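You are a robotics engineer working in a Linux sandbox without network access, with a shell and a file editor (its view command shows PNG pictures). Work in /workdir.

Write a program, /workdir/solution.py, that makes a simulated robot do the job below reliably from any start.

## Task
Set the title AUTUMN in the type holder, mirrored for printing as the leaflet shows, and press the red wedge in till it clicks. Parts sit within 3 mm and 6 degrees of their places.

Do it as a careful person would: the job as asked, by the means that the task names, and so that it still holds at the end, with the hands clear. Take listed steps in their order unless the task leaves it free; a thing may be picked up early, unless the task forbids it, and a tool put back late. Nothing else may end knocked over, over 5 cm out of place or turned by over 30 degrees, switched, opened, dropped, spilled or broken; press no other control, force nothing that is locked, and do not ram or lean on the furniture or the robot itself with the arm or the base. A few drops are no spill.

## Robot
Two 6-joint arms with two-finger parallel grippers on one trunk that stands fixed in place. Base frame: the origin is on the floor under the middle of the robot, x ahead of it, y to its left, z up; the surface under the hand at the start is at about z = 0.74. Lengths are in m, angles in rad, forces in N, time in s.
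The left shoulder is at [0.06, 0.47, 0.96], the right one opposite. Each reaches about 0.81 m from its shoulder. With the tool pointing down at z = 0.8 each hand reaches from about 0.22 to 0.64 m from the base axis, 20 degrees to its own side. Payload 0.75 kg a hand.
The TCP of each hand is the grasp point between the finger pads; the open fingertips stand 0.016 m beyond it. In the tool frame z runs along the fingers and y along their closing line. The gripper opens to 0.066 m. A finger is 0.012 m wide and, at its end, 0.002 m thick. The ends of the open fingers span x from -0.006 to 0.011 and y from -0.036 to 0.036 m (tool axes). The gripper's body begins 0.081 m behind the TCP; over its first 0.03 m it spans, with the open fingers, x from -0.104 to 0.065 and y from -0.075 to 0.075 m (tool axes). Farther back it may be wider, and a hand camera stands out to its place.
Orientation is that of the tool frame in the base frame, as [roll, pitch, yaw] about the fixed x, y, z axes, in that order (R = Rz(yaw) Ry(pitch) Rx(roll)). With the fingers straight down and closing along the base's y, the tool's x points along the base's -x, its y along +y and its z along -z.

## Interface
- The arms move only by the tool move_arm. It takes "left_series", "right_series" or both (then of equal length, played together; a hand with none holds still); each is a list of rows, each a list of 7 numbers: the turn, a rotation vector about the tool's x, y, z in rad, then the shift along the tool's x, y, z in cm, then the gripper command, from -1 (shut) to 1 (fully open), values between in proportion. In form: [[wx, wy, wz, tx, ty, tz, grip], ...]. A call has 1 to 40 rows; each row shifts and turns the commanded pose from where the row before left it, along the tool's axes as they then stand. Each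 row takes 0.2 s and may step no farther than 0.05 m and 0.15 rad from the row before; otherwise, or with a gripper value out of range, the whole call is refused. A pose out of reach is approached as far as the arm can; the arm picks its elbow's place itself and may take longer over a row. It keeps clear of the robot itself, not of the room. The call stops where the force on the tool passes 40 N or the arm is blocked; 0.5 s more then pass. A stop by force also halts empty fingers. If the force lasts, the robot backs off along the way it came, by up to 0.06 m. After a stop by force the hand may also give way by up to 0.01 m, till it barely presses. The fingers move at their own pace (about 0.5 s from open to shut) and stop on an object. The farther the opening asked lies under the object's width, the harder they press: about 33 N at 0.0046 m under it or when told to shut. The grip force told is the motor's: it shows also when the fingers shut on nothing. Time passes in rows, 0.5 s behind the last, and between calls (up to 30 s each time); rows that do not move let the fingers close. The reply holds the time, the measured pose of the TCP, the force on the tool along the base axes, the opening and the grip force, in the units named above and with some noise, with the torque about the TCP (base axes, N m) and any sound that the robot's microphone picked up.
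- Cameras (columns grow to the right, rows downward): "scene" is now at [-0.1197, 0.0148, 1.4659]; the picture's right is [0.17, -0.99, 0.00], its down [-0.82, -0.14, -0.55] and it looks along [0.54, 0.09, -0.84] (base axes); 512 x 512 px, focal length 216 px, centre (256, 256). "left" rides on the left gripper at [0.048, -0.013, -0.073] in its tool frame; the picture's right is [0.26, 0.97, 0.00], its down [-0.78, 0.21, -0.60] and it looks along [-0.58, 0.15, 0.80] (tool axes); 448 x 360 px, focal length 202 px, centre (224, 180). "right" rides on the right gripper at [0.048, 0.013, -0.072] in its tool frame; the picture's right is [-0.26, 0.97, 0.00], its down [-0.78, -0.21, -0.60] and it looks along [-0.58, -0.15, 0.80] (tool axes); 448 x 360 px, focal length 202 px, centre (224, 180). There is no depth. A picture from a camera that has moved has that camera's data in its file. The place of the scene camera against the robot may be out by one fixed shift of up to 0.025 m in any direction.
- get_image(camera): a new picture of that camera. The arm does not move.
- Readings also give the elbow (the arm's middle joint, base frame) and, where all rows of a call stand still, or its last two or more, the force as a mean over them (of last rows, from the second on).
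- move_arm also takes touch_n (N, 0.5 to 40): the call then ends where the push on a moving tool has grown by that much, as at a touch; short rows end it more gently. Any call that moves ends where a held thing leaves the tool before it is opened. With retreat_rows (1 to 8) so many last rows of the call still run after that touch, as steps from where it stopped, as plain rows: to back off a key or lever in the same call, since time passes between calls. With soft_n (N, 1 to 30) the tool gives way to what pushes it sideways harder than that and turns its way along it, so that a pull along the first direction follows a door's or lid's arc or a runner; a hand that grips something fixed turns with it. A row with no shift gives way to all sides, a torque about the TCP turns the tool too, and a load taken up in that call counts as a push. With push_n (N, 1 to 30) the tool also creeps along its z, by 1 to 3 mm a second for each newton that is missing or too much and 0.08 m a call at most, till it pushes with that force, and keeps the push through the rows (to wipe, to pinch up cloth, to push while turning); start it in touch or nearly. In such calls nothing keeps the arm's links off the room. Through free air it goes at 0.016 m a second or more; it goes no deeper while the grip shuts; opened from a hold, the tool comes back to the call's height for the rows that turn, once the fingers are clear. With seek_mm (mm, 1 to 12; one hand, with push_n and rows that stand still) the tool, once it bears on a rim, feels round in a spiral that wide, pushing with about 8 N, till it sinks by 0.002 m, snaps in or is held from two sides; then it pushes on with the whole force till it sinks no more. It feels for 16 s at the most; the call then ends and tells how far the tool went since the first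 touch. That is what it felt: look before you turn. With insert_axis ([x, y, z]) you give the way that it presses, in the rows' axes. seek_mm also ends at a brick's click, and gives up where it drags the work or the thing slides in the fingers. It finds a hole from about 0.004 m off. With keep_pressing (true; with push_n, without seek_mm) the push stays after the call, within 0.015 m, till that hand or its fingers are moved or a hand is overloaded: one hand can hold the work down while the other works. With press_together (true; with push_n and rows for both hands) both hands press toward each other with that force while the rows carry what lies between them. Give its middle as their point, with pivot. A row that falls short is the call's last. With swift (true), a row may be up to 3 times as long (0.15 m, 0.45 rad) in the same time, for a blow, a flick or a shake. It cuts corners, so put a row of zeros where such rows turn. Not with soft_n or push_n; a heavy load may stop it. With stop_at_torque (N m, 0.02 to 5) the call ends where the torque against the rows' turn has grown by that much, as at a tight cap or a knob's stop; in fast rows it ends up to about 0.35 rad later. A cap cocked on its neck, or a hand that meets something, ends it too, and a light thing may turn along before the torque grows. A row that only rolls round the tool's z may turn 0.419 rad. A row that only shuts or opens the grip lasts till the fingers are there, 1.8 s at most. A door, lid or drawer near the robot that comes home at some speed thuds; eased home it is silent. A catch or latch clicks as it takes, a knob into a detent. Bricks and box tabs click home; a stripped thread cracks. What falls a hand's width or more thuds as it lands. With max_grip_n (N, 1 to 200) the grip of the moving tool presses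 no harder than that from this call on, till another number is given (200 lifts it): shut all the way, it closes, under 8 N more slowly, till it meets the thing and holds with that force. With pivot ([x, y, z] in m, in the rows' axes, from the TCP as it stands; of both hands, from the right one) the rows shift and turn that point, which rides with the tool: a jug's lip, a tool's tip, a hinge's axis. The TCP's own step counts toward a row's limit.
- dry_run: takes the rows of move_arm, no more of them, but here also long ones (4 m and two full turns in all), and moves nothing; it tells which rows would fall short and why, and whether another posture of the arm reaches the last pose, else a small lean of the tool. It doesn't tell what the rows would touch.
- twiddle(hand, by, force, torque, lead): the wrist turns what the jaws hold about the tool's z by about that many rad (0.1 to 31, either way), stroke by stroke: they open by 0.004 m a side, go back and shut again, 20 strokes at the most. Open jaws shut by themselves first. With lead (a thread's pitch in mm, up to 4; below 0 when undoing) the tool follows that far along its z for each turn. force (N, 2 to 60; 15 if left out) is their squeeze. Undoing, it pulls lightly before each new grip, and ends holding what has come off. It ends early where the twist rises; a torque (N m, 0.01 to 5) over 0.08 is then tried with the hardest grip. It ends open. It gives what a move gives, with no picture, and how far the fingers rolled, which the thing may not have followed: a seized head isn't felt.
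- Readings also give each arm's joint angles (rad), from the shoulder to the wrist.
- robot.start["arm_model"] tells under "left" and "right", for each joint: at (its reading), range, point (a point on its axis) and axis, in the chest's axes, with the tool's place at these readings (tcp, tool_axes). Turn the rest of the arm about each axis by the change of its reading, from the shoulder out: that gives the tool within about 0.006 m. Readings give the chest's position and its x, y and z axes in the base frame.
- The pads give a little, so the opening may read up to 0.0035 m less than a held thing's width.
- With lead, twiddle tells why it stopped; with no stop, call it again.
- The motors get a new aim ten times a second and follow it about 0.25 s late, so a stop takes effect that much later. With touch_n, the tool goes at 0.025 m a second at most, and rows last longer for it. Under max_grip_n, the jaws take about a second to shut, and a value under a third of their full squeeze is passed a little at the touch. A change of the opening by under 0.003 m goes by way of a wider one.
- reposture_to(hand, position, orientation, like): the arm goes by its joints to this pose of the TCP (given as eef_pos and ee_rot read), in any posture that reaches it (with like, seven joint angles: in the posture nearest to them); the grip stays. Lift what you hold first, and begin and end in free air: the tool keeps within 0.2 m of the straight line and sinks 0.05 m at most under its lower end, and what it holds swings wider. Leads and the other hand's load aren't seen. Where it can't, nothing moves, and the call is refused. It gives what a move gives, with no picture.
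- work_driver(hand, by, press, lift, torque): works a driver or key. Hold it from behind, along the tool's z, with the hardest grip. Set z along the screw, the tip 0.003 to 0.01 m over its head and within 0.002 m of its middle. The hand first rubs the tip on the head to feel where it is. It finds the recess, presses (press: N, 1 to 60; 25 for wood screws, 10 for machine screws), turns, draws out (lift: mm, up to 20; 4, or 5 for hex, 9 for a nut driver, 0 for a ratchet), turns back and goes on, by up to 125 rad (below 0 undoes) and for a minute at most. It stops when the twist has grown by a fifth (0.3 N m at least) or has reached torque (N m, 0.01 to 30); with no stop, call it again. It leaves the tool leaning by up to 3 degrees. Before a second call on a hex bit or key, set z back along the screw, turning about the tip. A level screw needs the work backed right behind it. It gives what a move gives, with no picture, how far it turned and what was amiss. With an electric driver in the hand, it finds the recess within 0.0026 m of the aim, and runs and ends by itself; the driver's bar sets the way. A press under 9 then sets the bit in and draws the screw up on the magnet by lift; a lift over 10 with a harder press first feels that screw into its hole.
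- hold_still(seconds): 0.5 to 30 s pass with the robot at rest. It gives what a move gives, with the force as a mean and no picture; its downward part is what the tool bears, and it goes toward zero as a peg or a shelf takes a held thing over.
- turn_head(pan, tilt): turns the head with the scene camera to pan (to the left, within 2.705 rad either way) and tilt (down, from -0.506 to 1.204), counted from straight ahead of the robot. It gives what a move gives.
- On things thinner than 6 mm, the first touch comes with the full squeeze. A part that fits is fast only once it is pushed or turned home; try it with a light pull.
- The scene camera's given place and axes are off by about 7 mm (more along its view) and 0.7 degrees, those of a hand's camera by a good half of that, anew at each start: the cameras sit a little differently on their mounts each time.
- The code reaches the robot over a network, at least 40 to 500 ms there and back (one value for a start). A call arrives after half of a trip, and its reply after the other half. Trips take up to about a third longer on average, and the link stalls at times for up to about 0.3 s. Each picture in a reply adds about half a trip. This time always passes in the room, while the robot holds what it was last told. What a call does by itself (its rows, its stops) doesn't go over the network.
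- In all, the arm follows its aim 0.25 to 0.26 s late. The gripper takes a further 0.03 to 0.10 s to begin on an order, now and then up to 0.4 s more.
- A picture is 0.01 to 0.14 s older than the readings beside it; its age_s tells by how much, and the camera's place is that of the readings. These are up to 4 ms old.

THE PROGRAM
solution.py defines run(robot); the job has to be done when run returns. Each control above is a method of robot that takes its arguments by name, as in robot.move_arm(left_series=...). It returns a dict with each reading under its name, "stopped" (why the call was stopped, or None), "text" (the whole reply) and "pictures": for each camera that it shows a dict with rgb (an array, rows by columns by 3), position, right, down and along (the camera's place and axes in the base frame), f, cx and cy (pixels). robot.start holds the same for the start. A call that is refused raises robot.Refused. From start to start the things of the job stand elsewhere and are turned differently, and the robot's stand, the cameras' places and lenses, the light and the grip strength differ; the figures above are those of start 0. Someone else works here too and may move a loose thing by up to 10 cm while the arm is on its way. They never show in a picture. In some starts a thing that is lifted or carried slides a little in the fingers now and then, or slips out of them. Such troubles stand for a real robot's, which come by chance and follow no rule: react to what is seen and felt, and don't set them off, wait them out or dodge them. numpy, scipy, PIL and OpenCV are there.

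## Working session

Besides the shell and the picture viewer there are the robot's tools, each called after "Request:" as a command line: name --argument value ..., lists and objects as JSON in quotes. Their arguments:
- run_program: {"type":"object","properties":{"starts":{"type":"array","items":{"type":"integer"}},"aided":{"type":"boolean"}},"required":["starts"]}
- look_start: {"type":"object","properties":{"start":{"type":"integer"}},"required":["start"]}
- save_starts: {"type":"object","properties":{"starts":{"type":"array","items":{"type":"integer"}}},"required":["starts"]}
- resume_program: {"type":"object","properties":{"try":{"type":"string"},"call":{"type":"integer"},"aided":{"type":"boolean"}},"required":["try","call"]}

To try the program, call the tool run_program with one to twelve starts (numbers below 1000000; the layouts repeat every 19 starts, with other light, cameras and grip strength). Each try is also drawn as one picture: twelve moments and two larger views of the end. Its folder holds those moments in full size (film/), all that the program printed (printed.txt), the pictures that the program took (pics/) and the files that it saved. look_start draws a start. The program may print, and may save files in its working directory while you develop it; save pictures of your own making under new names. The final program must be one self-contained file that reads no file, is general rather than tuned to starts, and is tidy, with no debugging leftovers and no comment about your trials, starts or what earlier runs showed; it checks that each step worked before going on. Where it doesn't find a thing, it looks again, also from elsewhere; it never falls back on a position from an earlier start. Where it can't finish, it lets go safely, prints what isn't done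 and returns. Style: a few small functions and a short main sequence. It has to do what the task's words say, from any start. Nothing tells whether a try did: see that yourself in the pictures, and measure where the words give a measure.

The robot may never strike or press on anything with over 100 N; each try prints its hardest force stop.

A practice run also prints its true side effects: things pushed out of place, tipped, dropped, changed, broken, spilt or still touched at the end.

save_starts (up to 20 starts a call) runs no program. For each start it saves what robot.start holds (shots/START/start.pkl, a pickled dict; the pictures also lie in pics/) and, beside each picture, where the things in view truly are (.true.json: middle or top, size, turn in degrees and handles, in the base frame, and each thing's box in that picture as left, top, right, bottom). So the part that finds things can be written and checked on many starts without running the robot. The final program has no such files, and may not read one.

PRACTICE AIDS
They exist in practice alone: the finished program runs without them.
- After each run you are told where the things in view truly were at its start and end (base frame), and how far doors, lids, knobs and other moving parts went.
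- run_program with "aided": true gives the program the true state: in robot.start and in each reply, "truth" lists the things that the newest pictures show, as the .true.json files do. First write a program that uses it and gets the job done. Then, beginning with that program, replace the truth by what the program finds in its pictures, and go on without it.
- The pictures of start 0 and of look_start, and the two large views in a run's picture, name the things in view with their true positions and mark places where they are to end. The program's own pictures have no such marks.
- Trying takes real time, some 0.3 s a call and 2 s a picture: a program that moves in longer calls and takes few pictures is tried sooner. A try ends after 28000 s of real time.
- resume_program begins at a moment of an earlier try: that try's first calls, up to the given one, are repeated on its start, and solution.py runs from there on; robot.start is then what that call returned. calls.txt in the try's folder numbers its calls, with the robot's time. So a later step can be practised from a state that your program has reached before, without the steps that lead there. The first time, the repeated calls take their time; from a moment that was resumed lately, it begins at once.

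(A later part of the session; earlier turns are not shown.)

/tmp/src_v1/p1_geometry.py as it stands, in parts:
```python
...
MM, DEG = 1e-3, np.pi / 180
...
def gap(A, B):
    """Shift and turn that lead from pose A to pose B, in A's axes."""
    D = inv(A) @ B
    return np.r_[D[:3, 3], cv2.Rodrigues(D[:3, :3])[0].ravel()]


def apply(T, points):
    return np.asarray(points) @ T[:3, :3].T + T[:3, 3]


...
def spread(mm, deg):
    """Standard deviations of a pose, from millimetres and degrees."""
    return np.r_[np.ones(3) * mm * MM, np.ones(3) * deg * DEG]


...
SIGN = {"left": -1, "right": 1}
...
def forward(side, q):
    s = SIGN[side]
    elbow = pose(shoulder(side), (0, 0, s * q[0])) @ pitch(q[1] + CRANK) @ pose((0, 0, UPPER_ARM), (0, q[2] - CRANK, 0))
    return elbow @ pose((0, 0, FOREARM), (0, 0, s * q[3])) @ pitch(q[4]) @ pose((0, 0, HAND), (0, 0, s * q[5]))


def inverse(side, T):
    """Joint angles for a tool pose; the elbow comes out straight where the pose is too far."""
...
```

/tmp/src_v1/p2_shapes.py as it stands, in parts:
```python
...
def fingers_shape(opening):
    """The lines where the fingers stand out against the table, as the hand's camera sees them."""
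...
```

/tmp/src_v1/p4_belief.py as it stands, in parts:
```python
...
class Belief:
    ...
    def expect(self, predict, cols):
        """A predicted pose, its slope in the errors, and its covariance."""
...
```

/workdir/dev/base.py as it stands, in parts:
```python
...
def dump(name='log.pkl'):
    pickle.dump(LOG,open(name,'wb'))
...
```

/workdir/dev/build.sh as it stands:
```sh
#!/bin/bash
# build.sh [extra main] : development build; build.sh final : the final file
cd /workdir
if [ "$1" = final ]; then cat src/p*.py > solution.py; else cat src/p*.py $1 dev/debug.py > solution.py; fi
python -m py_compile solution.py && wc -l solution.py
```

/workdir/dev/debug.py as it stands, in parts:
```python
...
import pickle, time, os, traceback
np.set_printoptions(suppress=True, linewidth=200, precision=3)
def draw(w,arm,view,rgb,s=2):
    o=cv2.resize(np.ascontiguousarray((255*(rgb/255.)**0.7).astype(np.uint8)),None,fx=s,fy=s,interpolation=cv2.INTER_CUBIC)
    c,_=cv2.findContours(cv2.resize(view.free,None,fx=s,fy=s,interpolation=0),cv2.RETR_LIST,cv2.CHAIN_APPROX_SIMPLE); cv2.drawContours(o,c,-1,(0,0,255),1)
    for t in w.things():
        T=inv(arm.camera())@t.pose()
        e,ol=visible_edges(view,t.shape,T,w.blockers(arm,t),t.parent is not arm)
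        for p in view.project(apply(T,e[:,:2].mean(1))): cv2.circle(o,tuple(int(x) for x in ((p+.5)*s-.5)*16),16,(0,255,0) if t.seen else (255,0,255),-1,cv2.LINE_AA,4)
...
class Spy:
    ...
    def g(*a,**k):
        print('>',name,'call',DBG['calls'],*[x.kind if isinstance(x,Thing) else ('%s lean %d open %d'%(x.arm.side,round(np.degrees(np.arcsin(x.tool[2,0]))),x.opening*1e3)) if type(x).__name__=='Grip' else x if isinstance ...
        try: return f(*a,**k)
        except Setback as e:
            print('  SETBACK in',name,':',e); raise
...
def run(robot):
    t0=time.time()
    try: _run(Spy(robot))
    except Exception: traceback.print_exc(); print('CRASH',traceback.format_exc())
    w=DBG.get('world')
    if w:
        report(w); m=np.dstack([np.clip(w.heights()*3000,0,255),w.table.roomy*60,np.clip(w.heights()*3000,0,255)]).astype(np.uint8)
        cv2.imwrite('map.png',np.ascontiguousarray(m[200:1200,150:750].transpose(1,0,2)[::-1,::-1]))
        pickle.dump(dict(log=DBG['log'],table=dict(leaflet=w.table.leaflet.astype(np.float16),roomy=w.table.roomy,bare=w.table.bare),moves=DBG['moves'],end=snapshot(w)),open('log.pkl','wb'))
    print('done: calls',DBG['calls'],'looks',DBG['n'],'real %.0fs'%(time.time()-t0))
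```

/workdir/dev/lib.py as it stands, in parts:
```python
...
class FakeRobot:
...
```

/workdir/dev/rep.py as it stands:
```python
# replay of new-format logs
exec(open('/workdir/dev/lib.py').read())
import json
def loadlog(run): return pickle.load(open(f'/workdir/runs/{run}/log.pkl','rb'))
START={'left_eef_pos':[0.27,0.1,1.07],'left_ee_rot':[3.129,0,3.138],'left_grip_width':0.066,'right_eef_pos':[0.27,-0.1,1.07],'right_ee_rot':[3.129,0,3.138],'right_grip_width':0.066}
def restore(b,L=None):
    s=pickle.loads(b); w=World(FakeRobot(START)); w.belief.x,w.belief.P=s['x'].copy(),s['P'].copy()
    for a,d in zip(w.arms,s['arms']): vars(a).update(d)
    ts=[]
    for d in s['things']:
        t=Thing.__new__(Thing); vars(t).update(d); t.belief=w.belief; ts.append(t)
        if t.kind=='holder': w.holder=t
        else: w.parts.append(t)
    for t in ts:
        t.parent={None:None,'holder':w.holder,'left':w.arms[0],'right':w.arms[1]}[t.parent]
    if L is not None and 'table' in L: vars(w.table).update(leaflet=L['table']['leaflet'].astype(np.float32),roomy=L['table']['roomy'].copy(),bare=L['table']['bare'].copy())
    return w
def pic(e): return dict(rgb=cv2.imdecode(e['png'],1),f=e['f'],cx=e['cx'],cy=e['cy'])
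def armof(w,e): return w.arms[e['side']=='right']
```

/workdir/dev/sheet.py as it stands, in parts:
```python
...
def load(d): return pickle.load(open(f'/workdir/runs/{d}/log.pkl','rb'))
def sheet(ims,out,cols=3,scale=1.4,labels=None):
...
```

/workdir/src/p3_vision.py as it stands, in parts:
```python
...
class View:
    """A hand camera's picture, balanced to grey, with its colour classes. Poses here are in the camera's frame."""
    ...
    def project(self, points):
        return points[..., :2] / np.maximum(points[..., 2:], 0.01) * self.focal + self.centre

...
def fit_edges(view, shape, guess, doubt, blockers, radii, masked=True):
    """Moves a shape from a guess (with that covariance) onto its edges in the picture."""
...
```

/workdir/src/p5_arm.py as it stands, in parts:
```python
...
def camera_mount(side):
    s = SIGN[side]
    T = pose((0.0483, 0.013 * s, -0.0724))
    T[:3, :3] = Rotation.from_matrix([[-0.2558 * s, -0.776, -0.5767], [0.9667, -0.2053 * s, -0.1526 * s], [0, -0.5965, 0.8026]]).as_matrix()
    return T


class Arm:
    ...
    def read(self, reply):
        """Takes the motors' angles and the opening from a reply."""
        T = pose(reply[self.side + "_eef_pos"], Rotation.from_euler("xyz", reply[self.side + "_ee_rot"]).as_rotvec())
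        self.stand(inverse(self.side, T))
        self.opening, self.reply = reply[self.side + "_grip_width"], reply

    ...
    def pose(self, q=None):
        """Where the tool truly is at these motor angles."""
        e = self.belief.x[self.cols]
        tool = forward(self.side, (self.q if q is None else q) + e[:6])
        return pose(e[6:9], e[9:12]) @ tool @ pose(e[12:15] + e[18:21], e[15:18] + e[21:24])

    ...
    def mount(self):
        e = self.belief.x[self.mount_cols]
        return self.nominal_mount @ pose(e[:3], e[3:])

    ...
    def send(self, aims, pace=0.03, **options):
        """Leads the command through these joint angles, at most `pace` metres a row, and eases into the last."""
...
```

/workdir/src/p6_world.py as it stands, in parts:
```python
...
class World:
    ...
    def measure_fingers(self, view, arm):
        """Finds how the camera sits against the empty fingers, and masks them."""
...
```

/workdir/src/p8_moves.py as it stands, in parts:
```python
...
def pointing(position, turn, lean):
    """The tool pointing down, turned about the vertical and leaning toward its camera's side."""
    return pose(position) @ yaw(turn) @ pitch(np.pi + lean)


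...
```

View /workdir/pics/a.png

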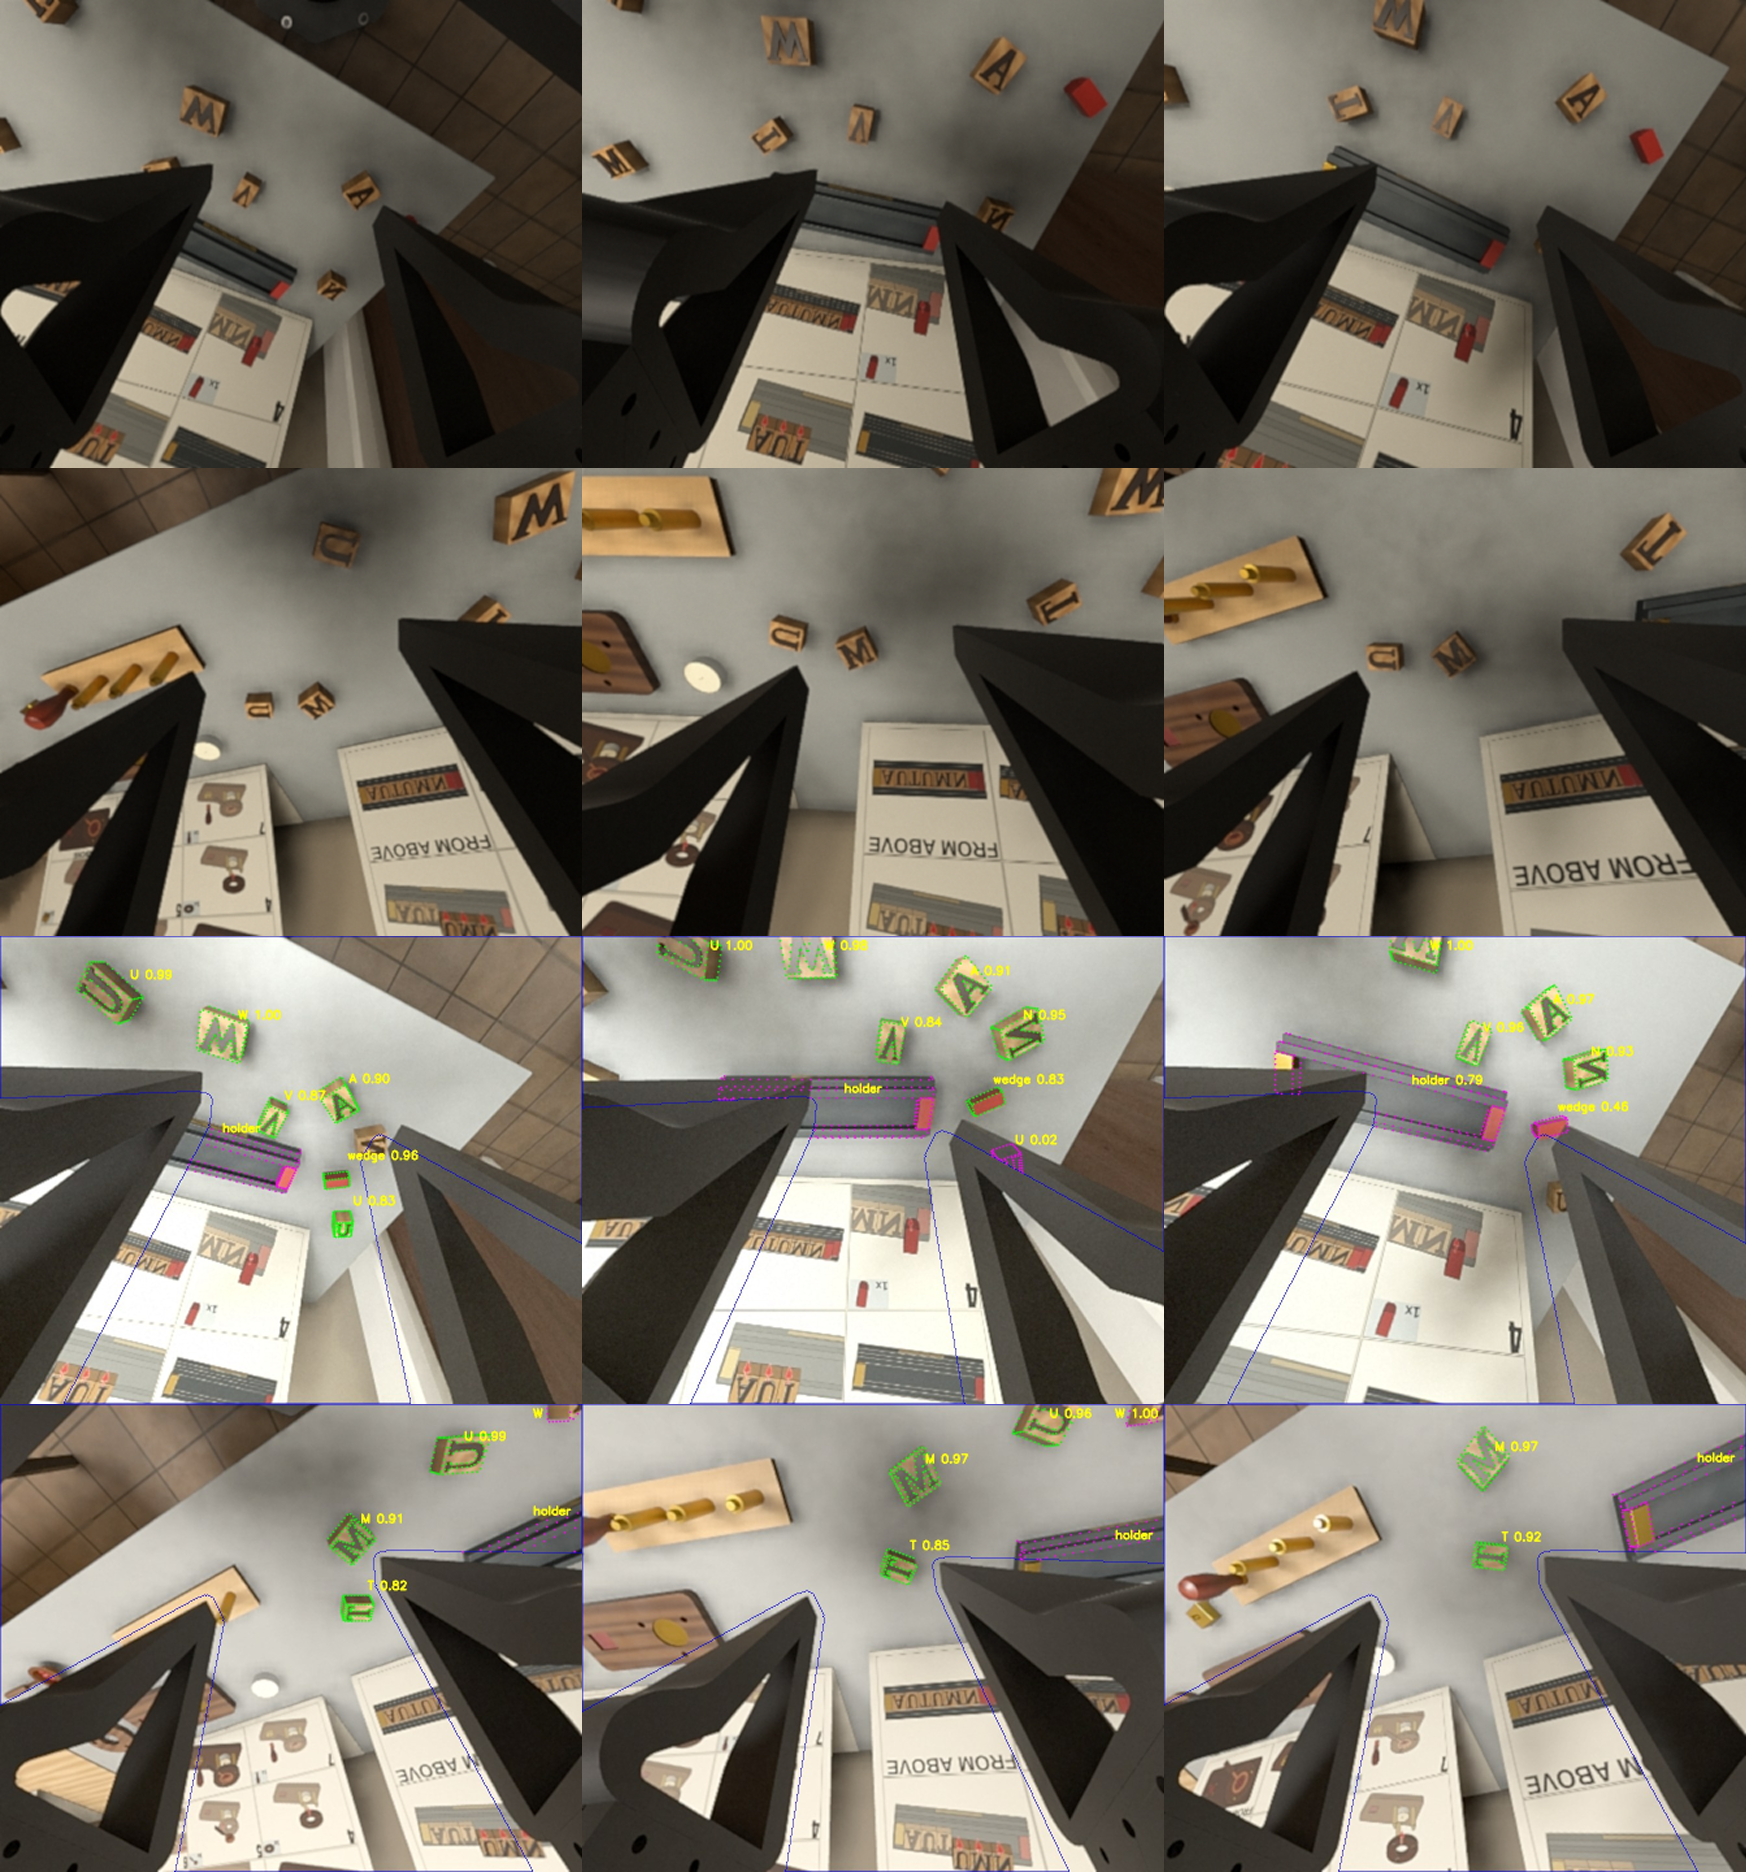

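```bash
cd /workdir; cat > dev/t9.py <<'EOF'
exec(open('/workdir/dev/rep.py').read())
import os
for s in sorted(os.listdir('shots'),key=int)[:14]:
    st=pickle.load(open(f'shots/{s}/start.pkl','rb')); out=[]
    for side in SIGN:
        p=st['pictures'][side]; C=np.eye(4); C[:3,:3]=np.array([p['right'],p['down'],p['along']]).T; C[:3,3]=p['position']
        T=pose(st[side+'_eef_pos'],Rotation.from_euler('xyz',st[side+'_ee_rot']).as_rotvec())
        out+=[(gap(camera_mount(side),inv(T)@C)/spread(1,1)).round(1),p['f']]
    print(s,*out)
ims=[]
for run,side,files in (('010_start6','left',None),('010_start12','right',None),('010_start12','left',None)):
    w=World(FakeRobot(START)); a=w.arms[side=='right']
    for f,op in zip([f for f in sorted(glob.glob(f'runs/{run}/pics/*{side}.png')) if '000_' not in f][:3],(0.066,0.05,0.066)):
        j=json.load(open(f[:-3]+'json')); rgb=cv2.imread(f)[...,::-1]; v=View(dict(rgb=rgb,**j)); a.opening=op
        guess,_,doubt=w.belief.expect(lambda: inv(a.mount()),a.mount_cols); sh=fingers_shape(op)
        fit=fit_edges(v,sh,guess,doubt+np.diag(spread(0.3,0.1)**2),[],(14,10,6,3,2,2))
        w.measure_fingers(v,a); print(run,side,fit.matched,fit.count,(w.belief.x[a.mount_cols]/spread(1,1)).round(1))
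        o=cv2.resize((255*(rgb/255.)**0.6).astype(np.uint8),None,fx=1.4,fy=1.4)
        for T,c in((guess,(255,0,0)),(fit.pose,(0,255,0))):
            for p in v.project(apply(T,sh.edges[:,:2].mean(1))): cv2.circle(o,tuple(int(x) for x in (p+.5)*1.4),2,c,-1)
        ims.append(o)
sheet(ims,'a.png',3,1)
EOF
python dev/t9.py
```

```text
0 [-0.6 -0.2  0.4  0.   0.1  0.1] 202.3 [-0.9 -0.1 -0.5  0.   0.1  0.1] 202.3
1 [-0.3 -0.4 -0.1  0.   0.1  0.1] 202.3 [-0.2 -0.3 -0.7  0.1  0.1 -0. ] 202.3
2 [ 0.9  0.1  0.5 -0.  -0.1 -0.1] 202.3 [-0.2  0.8  2.9  0.  -0.1 -0. ] 202.3
3 [ 0.8 -0.1  0.1  0.  -0.  -0. ] 202.3 [-0.3  0.6  0.5  0.  -0.  -0. ] 202.3
4 [-0.4 -1.3 -0.2  0.1 -0.1  0. ] 202.3 [ 0.1 -0.2 -0.4  0.  -0.1  0. ] 202.3
5 [ 0.7 -0.3  0.1 -0.1  0.  -0. ] 202.3 [ 0.4  0.5  0.  -0.  -0.1  0. ] 202.3
6 [-0.2 -0.6 -0.1 -0.1  0.  -0.1] 202.3 [ 0.1 -0.3 -0.4 -0.1  0.1  0. ] 202.3
7 [-0.1 -0.2  0.4 -0.1  0.1  0.1] 202.3 [-0.8  0.  -0.2  0.1  0.   0.1] 202.3
8 [ 0.6 -0.1  0.1  0.   0.  -0. ] 202.3 [ 0.3  0.6  0.2 -0.  -0.   0. ] 202.3
9 [-0.4 -0.5 -0.3 -0.1  0.   0. ] 202.3 [-0.2 -0.2 -0.5  0.  -0.1  0.1] 202.3
10 [-0.2 -0.2 -0.  -0.   0.  -0.1] 202.3 [-0.9 -0.4 -0.4 -0.   0.  -0. ] 202.3
11 [ 0.   0.2  0.2 -0.  -0.   0.2] 202.3 [-0.6  0.5  0.1  0.   0.   0.1] 202.3
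12 [ 0.1 -0.3 -0.2  0.  -0.   0. ] 202.3 [-0.9 -0.3 -0.3  0.1  0.  -0. ] 202.3
13 [-0.1 -0.5 -0.3  0.   0.   0. ] 202.3 [-0.4 -0.3 -0.7 -0.   0.   0.1] 202.3
010_start6 left 0.36363636363636365 44 [0. 0. 0. 0. 0. 0.]
010_start6 left 0.2727272727272727 44 [0. 0. 0. 0. 0. 0.]
010_start6 left 0.29545454545454547 44 [0. 0. 0. 0. 0. 0.]
010_start12 right 1.0 44 [-1.2 -1.  14.6 -0.  -0.1  0.1]
010_start12 right 1.0 44 [-1.2 -1.  14.6 -0.  -0.1  0.1]
010_start12 right 0.9772727272727273 44 [-1.3 -1.  14.6 -0.1 -0.1  0.2]
010_start12 left 0.8636363636363636 44 [-1.9 -0.3 -1.9  0.  -0.2  0.1]
010_start12 left 0.9545454545454546 44 [-1.8 -0.2 -1.8  0.1 -0.2  0.2]
010_start12 left 0.9090909090909091 44 [-1.8 -0.2 -1.9  0.  -0.2  0.2]
```

View /workdir/pics/a.png

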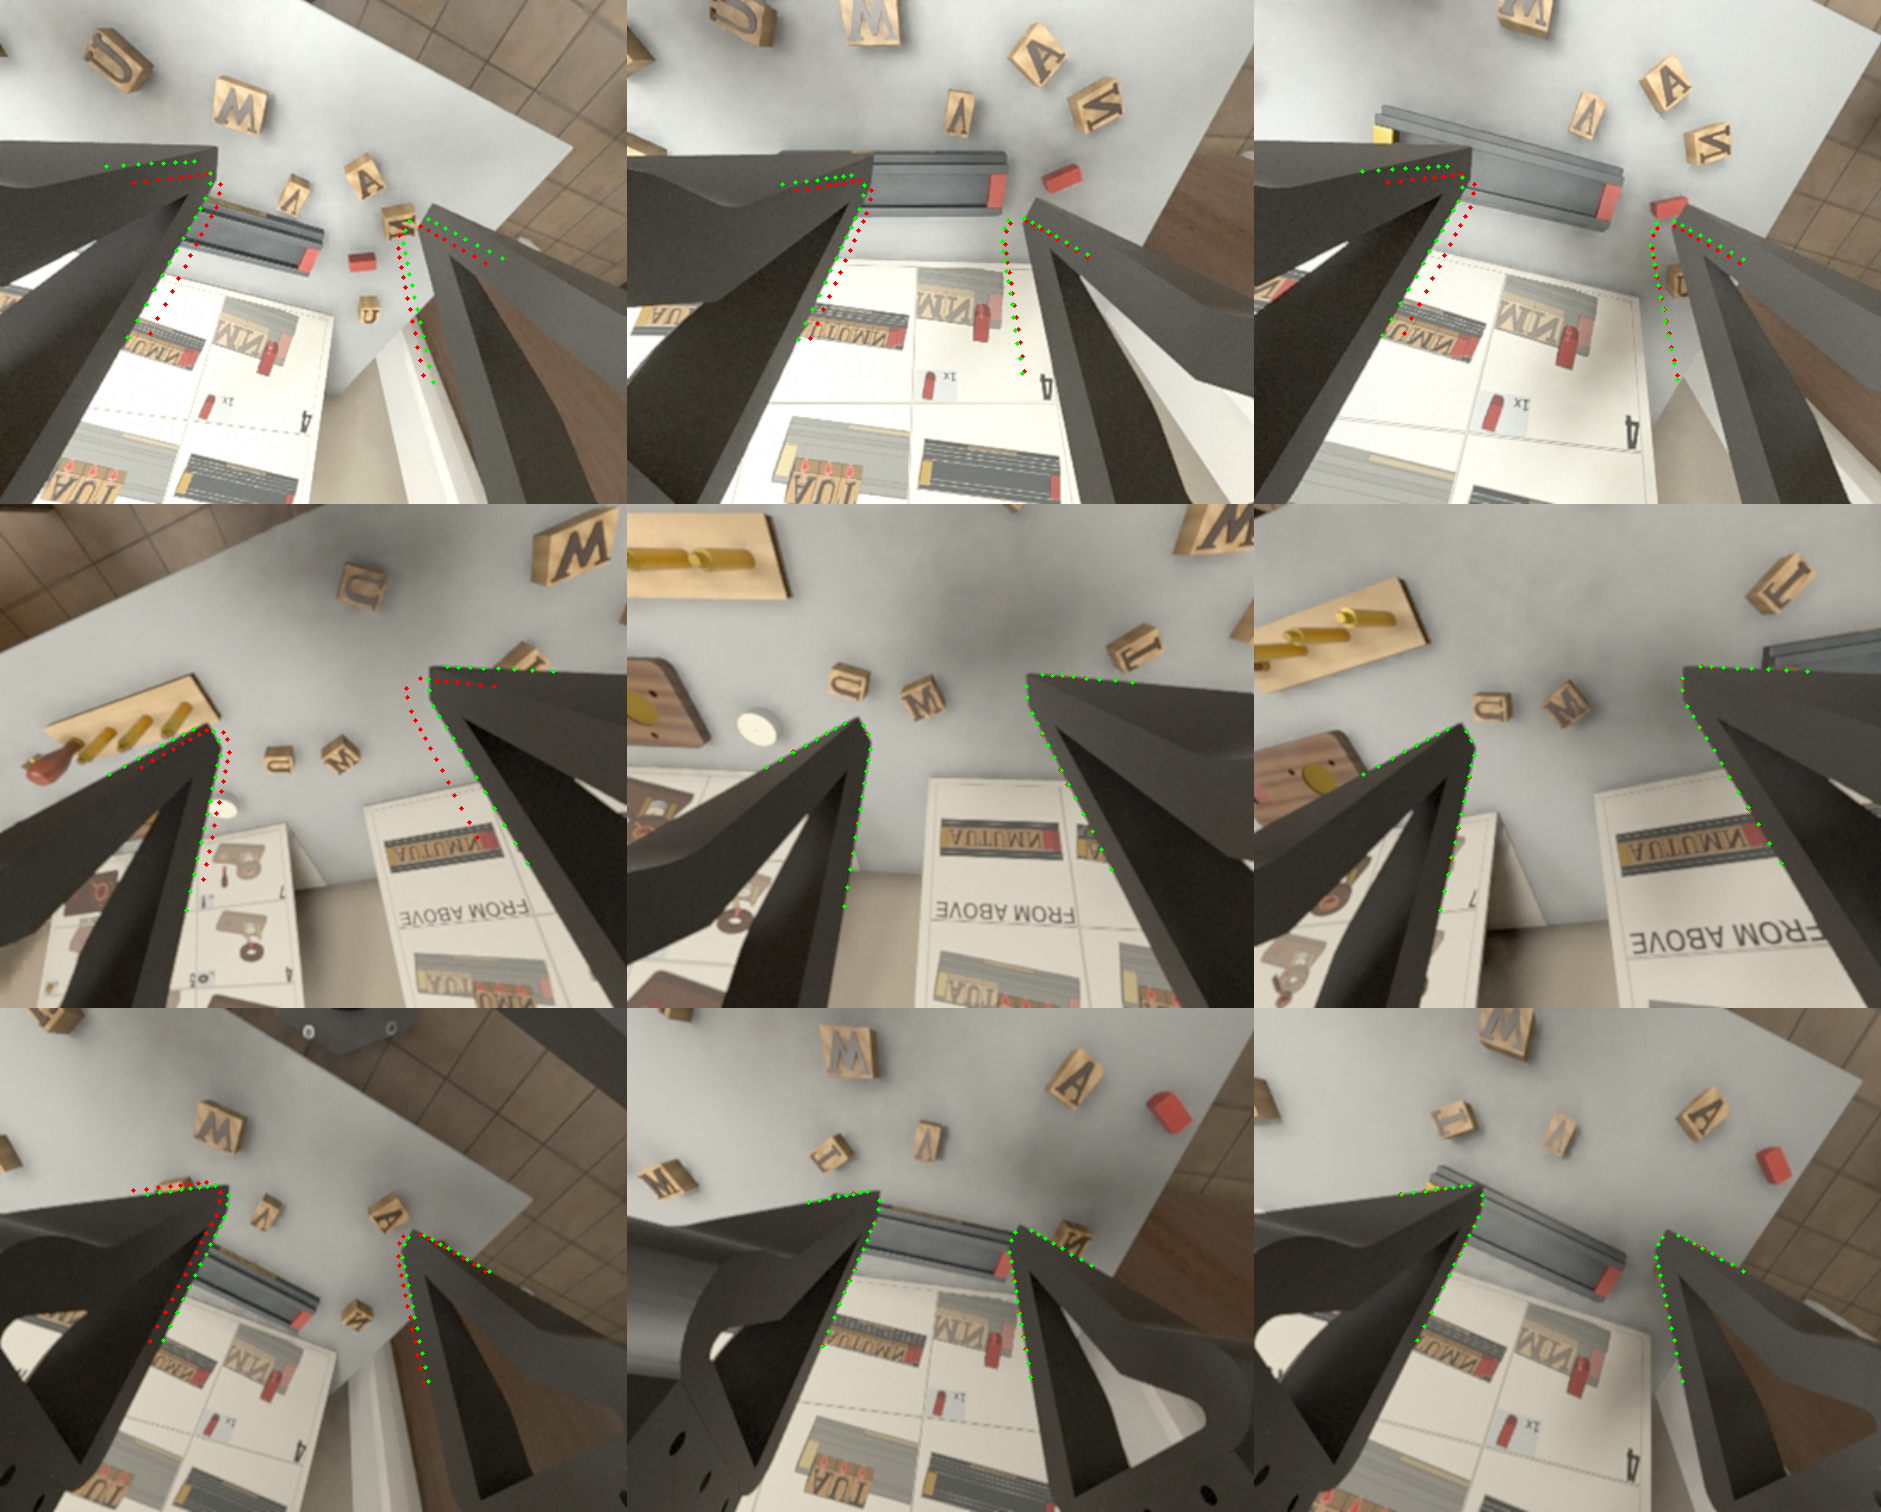

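```bash
cd /workdir; cat > dev/t10.py <<'EOF'
exec(open('/workdir/dev/rep.py').read())
for run in ('004_start12','006_start126'):
    L=[r for t,r in load(run) if 'left_eef_pos' in r]
    for side in SIGN:
        D=[];E=[];Q=[]
        for r in L:
            T=pose(r[side+'_eef_pos'],Rotation.from_euler('xyz',r[side+'_ee_rot']).as_rotvec()); j=np.delete(r[side+'_joint angles'],2)
            D.append(inverse(side,T)-j); F=forward(side,j); g=gap(F,T); E.append(np.r_[F[:3,:3]@g[:3],g[3:]]); Q.append(j)
        D=np.array(D)*1e3;E=np.array(E)*1e3
        print(run,side,len(L),'dq mean',D.mean(0).round(1),'sd',D.std(0).round(2),'pose mean',E.mean(0).round(2),'sd',E.std(0).round(2))
        Q=np.array(Q); still=[i for i in range(1,len(L)) if (Q[i]==Q[i-1]).all()]
        if still: print('   same joints',len(still),'pose step sd',np.std([E[i]-E[i-1] for i in still],0).round(2))
        u=np.unique(Q[:,0]); print('   q1 steps',np.diff(u)[np.diff(u)<0.004].round(3)[:15])
L=[r for t,r in load('004_start12') if 'left_eef_pos' in r]
for r in L[20:34]: print(r['left_eef_pos'],r['left_ee_rot'],r['left_joint angles'],r['right_eef_pos'],r['right_ee_rot'],r['right_joint angles'])
print(L[5]['text'])
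EOF
python dev/t10.py; head -20 runs/010_start6/calls.txt | cut -c1-200
```

```text
004_start12 left 17 dq mean [ 0.3 -1.5  1.8 -0.2 -0.6  0.8] sd [0.53 0.7  1.3  0.83 1.57 1.01] pose mean [-0.31  0.14  0.24 -0.16 -0.4  -0.54] sd [0.31 0.24 0.35 1.15 0.91 0.85]
   q1 steps [0.003 0.003]
004_start12 right 17 dq mean [ 0.5 -1.4  1.6 -0.7 -0.8  1.1] sd [0.59 1.13 0.78 0.84 0.57 1.07] pose mean [-0.26 -0.19 -0.05  0.24 -0.88  0.47] sd [0.21 0.15 0.3  0.83 1.2  0.85]
   same joints 3 pose step sd [0.05 0.05 0.08 0.47 0.94 0.01]
   q1 steps [0.001]
006_start126 left 40 dq mean [ 0.1 -1.7  2.1 -0.6 -0.9  1. ] sd [0.77 0.75 1.02 1.03 1.36 1.46] pose mean [-0.27  0.3   0.13 -0.16 -1.01 -0.56] sd [0.25 0.27 0.33 0.83 1.02 1.35]
   same joints 3 pose step sd [0.05 0.08 0.05 0.   0.94 0.  ]
   q1 steps [0.001 0.002 0.002 0.003]
006_start126 right 40 dq mean [-0.1 -1.7  1.8 -0.6 -0.5  1.2] sd [0.71 0.77 0.77 1.42 1.01 1.89] pose mean [-0.25 -0.34  0.1   0.16 -0.63  1.07] sd [0.21 0.19 0.34 0.83 1.   1.19]
   same joints 13 pose step sd [0.05 0.07 0.06 0.27 0.83 0.01]
   q1 steps [0.002 0.003 0.002 0.003]
time_s: 13.7
left_eef_pos: [0.4679, 0.042, 0.8029]
left_ee_rot: [-2.923, 0.201, -3.117]
left_wrist_force: [-5.3, 6.2, 2.0]
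left_mean force: [-5.85, 6.12, 1.91]
left_torque: [0.08, 0.18, 0.0]
left_grip_width: 0.066
left_grasp_force: 0.0
left_joint angles: [0.808, 0.826, 0.0, 1.176, 0.002, 0.845, 0.81]
left_elbow: [0.2398, 0.2812, 1.12]
right_eef_pos: [0.2997, -0.299, 0.9982]
right_ee_rot: [3.14, -0.012, -3.142]
right_wrist_force: [3.9, 3.7, -0.5]
right_mean force: [4.1, 3.49, -0.66]
right_torque: [-0.09, -0.03, -0.01]
right_grip_width: 0.066
right_grasp_force: 0.0
right_joint angles: [0.613, -0.183, 0.0, 1.981, 0.009, 1.353, 0.611]
right_elbow: [0.0629, -0.4682, 1.2661]
left joints allow a turn about the tool's z of: [3.84, -2.269]
chest position: [0.0001, -0.0002, 0.9601]
chest axes: [[1.0, 0.0, 0.0], [0.0, 1.0, 0.0], [0.0, 0.0, 1.0]]
head pan, tilt: [0.204, 1.016]
1 4.6 s move_arm
2 4.7 s get_image
3 8.0 s move_arm
4 8.0 s get_image
5 11.3 s move_arm
6 11.4 s get_image
7 17.7 s move_arm
8 21.5 s move_arm
9 21.6 s get_image
10 24.9 s move_arm
11 25.0 s get_image
12 28.1 s move_arm
13 28.2 s get_image
14 40.0 s move_arm
15 40.1 s get_image
16 42.2 s move_arm
17 43.8 s move_arm
18 44.8 s move_arm
19 45.8 s move_arm
20 46.8 s move_arm
```

```bash
cd /workdir; cat > dev/m2.py <<'EOF'
def run(robot):
    import pickle
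    rng=np.random.default_rng(0); out=[]
    world=World(robot); arm=world.arms[0]
    for pos,turn,lean in(((0.40,0.15,0.83),-90,0),((0.41,0.01,0.83),-90,0),((0.47,-0.02,0.83),90,25)):
        T=pointing(pos,turn*DEG,lean*DEG); q=inverse('left',T)
        r=robot.reposture_to(hand='left',position=list(pos),orientation=Rotation.from_matrix(T[:3,:3]).as_euler('xyz').tolist(),like=np.insert(q,2,0).tolist())
        arm.read(r); arm.aim=q; rec=[(arm.aim,arm.q,np.delete(r['left_joint angles'],2),r['left_wrist_force'])]; print(r['text'][:300],q)
        home=q; way=np.ones(6)
        for n in range(60):
            off=arm.aim-home; lim=np.array([12,25,20,12,12,14])/1e3
            way=np.where(np.abs(off)>lim,-np.sign(off),way)
            step=way*rng.choice([0,0,0.5,1,2],6)*lim/4
            arm.send([arm.aim+step]); r=arm.reply
            rec.append((arm.aim,arm.q,np.delete(r['left_joint angles'],2),r['left_wrist_force']))
        out.append(rec)
    pickle.dump(out,open('servo.pkl','wb'))
EOF
python - <<'EOF'
s=open('/workdir/dev/debug.py').read()
s=s.replace("np.set_printoptions(suppress=True, linewidth=200, precision=3)","""np.set_printoptions(suppress=True, linewidth=200, precision=3)
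import builtins
TRACE=open('trace.txt','w')
def print(*a,**k):
    builtins.print(*a,file=TRACE,flush=True)
    t=' '.join(map(str,a))
    if not t.startswith((' ','>','left joints','right joints')): builtins.print(t[-400:])""").replace("traceback.print_exc(); ","")
open('/workdir/dev/debug.py','w').write(s)
EOF
dev/build.sh dev/m2.py
```

```text
1252 solution.py
```

Request:
run_program --starts '[6]' --aided true

```text
start 6: the program ran to its end; ended at 50 s after 62 calls; force stops 0; side effects: none; picture: runs/011_start6/film.png
truly, at the start (base frame, m): type holder middle [0.444, 0.094, 0.753], turned -88.0 degrees; letter-a type block middle [0.341, 0.198, 0.752], turned 145.0 degrees; letter-u type block middle [0.329, 0.0, 0.752], turned 156.0 degrees; letter-t type block middle [0.424, -0.117, 0.752], turned 152.0 degrees; letter-u type block middle [0.499, 0.29, 0.752], turned 112.0 degrees; letter-m type block middle [0.351, -0.097, 0.752], turned 115.0 degrees; letter-n type block middle [0.37, 0.253, 0.752], turned 33.0 degrees; locking wedge middle [0.43, 0.243, 0.75], turned -152.0 degrees; letter-w type block middle [0.326, 0.083, 0.752], turned -86.0 degrees; stove pillar middle [0.346, -0.231, 0.773], turned -90.0 degrees; letter-v type block middle [0.381, 0.145, 0.752], turned -95.0 degrees; stove pillar middle [0.346, -0.277, 0.773], turned -90.0 degrees; type leaflet middle [0.627, 0.046, 0.873], turned -90.0 degrees; door lever middle [0.606, 0.562, 1.021], turned to -0.0 degrees (shut 0.0, open 40.0); pillar rack middle [0.346, -0.3, 0.746], turned -90.0 degrees; stove pillar middle [0.346, -0.323, 0.773], turned -90.0 degrees
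truly, at the end (base frame, m): type holder middle [0.494, 0.025, 0.753], turned -88.0 degrees; letter-a type block middle [0.341, 0.198, 0.752], turned 145.0 degrees; letter-u type block middle [0.329, 0.0, 0.752], turned 156.0 degrees; letter-t type block middle [0.424, -0.117, 0.752], turned 152.0 degrees; letter-u type block middle [0.499, 0.29, 0.752], turned 112.0 degrees; letter-m type block middle [0.351, -0.097, 0.752], turned 115.0 degrees; letter-n type block middle [0.37, 0.253, 0.752], turned 33.0 degrees; locking wedge middle [0.43, 0.243, 0.75], turned -152.0 degrees; letter-v type block middle [0.381, 0.145, 0.752], turned -95.0 degrees; letter-w type block middle [0.326, 0.083, 0.752], turned -86.0 degrees; type leaflet middle [0.627, 0.046, 0.873], turned -90.0 degrees; stove pillar middle [0.346, -0.231, 0.773], turned -90.0 degrees; stove pillar middle [0.346, -0.277, 0.773], turned -90.0 degrees; pillar rack middle [0.346, -0.3, 0.746], turned -90.0 degrees; stove pillar middle [0.346, -0.323, 0.773], turned -90.0 degrees; tealight middle [0.486, -0.275, 0.747], turned -90.0 degrees
truly, parts that move: door lever turns from 0 (shut) to 40 (open) degrees: -0 at the start, -0 to -0 on the way, -0 at the end
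time_s: 1.6
left_eef_pos: [0.3952, 0.1548, 0.824]
left_ee_rot: [-3.126, -0.014, 1.576]
left_wrist_force: [-5.1, 5.8, 0.9]
left_torque: [0.1, 0.14, 0.02]
left_grip_width: 0.0659
left_grasp_force: 0.1
left_joint angles: [0.754, 0.56, 0.0, 1.567, 0.0, 1.035, -0.812]
left_elbow: [0.213, 0.326, 1.1821]
r [ 0.755  0.555  1.553  0.     1.034 -0.816]
matrix(T[:3,:3]).as_euler('xyz').tolist(),like=np.insert(q,2,0).tolist())
  File "solution.py", line 1207, in f
    out=getattr(s.r,name)(**kw); DBG['calls']+=1
           ~~~~~~~~~~~~^^
Refused: it found no way there; nothing moved

done: calls 61 looks 0 real 37s
```

```bash
cd /workdir; python - <<'EOF'
s=open('dev/m2.py').read()
s=s.replace("        r=robot.reposture_to(","        if out: arm.send([q]); r=arm.reply\n        else: r=robot.reposture_to(").replace("(0.41,0.01,0.83)","(0.40,0.01,0.83)")
open('dev/m2.py','w').write(s)
EOF
dev/build.sh dev/m2.py
```

```text
1253 solution.py
```

Request:
run_program --starts '[6]' --aided true

```text
start 6: the program ran to its end; ended at 53 s after 62 calls; force stops 0; side effects: none; picture: runs/012_start6/film.png
truly, at the start (base frame, m): type holder middle [0.444, 0.094, 0.753], turned -88.0 degrees; letter-a type block middle [0.341, 0.198, 0.752], turned 145.0 degrees; letter-u type block middle [0.329, 0.0, 0.752], turned 156.0 degrees; letter-t type block middle [0.424, -0.117, 0.752], turned 152.0 degrees; letter-u type block middle [0.499, 0.29, 0.752], turned 112.0 degrees; letter-m type block middle [0.351, -0.097, 0.752], turned 115.0 degrees; letter-n type block middle [0.37, 0.253, 0.752], turned 33.0 degrees; locking wedge middle [0.43, 0.243, 0.75], turned -152.0 degrees; letter-w type block middle [0.326, 0.083, 0.752], turned -86.0 degrees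; stove pillar middle [0.346, -0.231, 0.773], turned -90.0 degrees; letter-v type block middle [0.381, 0.145, 0.752], turned -95.0 degrees; stove pillar middle [0.346, -0.277, 0.773], turned -90.0 degrees; type leaflet middle [0.627, 0.046, 0.873], turned -90.0 degrees; door lever middle [0.606, 0.562, 1.021], turned to -0.0 degrees (shut 0.0, open 40.0); pillar rack middle [0.346, -0.3, 0.746], turned -90.0 degrees; stove pillar middle [0.346, -0.323, 0.773], turned -90.0 degrees
truly, at the end (base frame, m): type holder middle [0.444, 0.094, 0.753], turned -88.0 degrees; letter-a type block middle [0.341, 0.198, 0.752], turned 145.0 degrees; letter-u type block middle [0.329, 0.0, 0.752], turned 156.0 degrees; letter-t type block middle [0.424, -0.117, 0.752], turned 152.0 degrees; letter-u type block middle [0.499, 0.29, 0.752], turned 112.0 degrees; letter-m type block middle [0.351, -0.097, 0.752], turned 115.0 degrees; letter-n type block middle [0.37, 0.253, 0.752], turned 33.0 degrees; locking wedge middle [0.43, 0.243, 0.75], turned -152.0 degrees; letter-w type block middle [0.326, 0.083, 0.752], turned -86.0 degrees; letter-v type block middle [0.381, 0.145, 0.752], turned -95.0 degrees; type leaflet middle [0.627, 0.046, 0.873], turned -90.0 degrees; stove pillar middle [0.346, -0.231, 0.773], turned -90.0 degrees; stove pillar middle [0.346, -0.277, 0.773], turned -90.0 degrees; tealight middle [0.486, -0.275, 0.747], turned -90.0 degrees; pillar rack middle [0.346, -0.3, 0.746], turned -90.0 degrees; stove pillar middle [0.346, -0.323, 0.773], turned -90.0 degrees
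truly, parts that move: door lever turns from 0 (shut) to 40 (open) degrees: -0 at the start, -0 to -0 on the way, -0 at the end
time_s: 1.6
left_eef_pos: [0.3952, 0.1548, 0.824]
left_ee_rot: [-3.126, -0.014, 1.576]
left_wrist_force: [-5.1, 5.8, 0.9]
left_torque: [0.1, 0.14, 0.02]
left_grip_width: 0.0659
left_grasp_force: 0.1
left_joint angles: [0.754, 0.56, 0.0, 1.567, 0.0, 1.035, -0.812]
left_elbow: [0.213, 0.326, 1.1821]
r [ 0.755  0.555  1.553  0.     1.034 -0.816]
last):
  File "solution.py", line 1246, in run
    try: _run(Spy(robot))
         ~~~~^^^^^^^^^^^^
  File "solution.py", line 1134, in run
    if out: arm.send([q]); r=arm.reply
            ~~~~~~~~^^^^^
  File "solution.py", line 522, in send
    raise Setback(f"the {self.side} arm was stopped: {self.reply['stopped'] or 'out of reach'}")
<run_path>.Setback: the left arm was stopped: out of reach

done: calls 62 looks 0 real 45s
```

```bash
cd /workdir; cat > dev/t11.py <<'EOF'
import pickle,numpy as np,cv2,sys
out=pickle.load(open(f'/workdir/runs/{sys.argv[1]}/servo.pkl','rb'))
S=np.full((3*330,6*330,3),255,np.uint8)
for k,rec in enumerate(out):
    A=np.array([r[0] for r in rec]);Q=np.array([r[1] for r in rec]);J=np.array([r[2] for r in rec]); print(A[0].round(2))
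    for j in range(6):
        ox,oy=j*330+165,k*330+165; sc=4500
        cv2.line(S,(ox-150,oy+150),(ox+150,oy-150),(200,200,200)); cv2.line(S,(ox-150,oy),(ox+150,oy),(200,200,200)); cv2.line(S,(ox,oy-150),(ox,oy+150),(200,200,200))
        for X,c in((Q,(0,0,255)),(J,(255,0,0))):
            P=np.c_[ox+(A[:,j]-A[0,j])*sc,oy-(X[:,j]-A[0,j])*sc].astype(np.int32); cv2.polylines(S,[P],False,c,1,cv2.LINE_AA)
            for p in P: cv2.circle(S,tuple(int(x) for x in p),2,c,-1)
        sl=(A-J)[:,j]*1e3; d=np.diff(J[:,j],prepend=J[0,j])
        print('  q',j+1,'up %.1f+-%.1f'%(sl[d>0.002].mean(),sl[d>0.002].std()),'down %.1f+-%.1f'%(sl[d<-0.002].mean(),sl[d<-0.002].std()))
cv2.imwrite('/workdir/pics/a.png',S)
EOF
python dev/t11.py 012_start6
```

```text
Traceback (most recent call last):
  File "/workdir/dev/t11.py", line 2, in <module>
    out=pickle.load(open(f'/workdir/runs/{sys.argv[1]}/servo.pkl','rb'))
                    ~~~~^^^^^^^^^^^^^^^^^^^^^^^^^^^^^^^^^^^^^^^^^^^^^^^
FileNotFoundError: [Errno 2] No such file or directory: '/workdir/runs/012_start6/servo.pkl'
```

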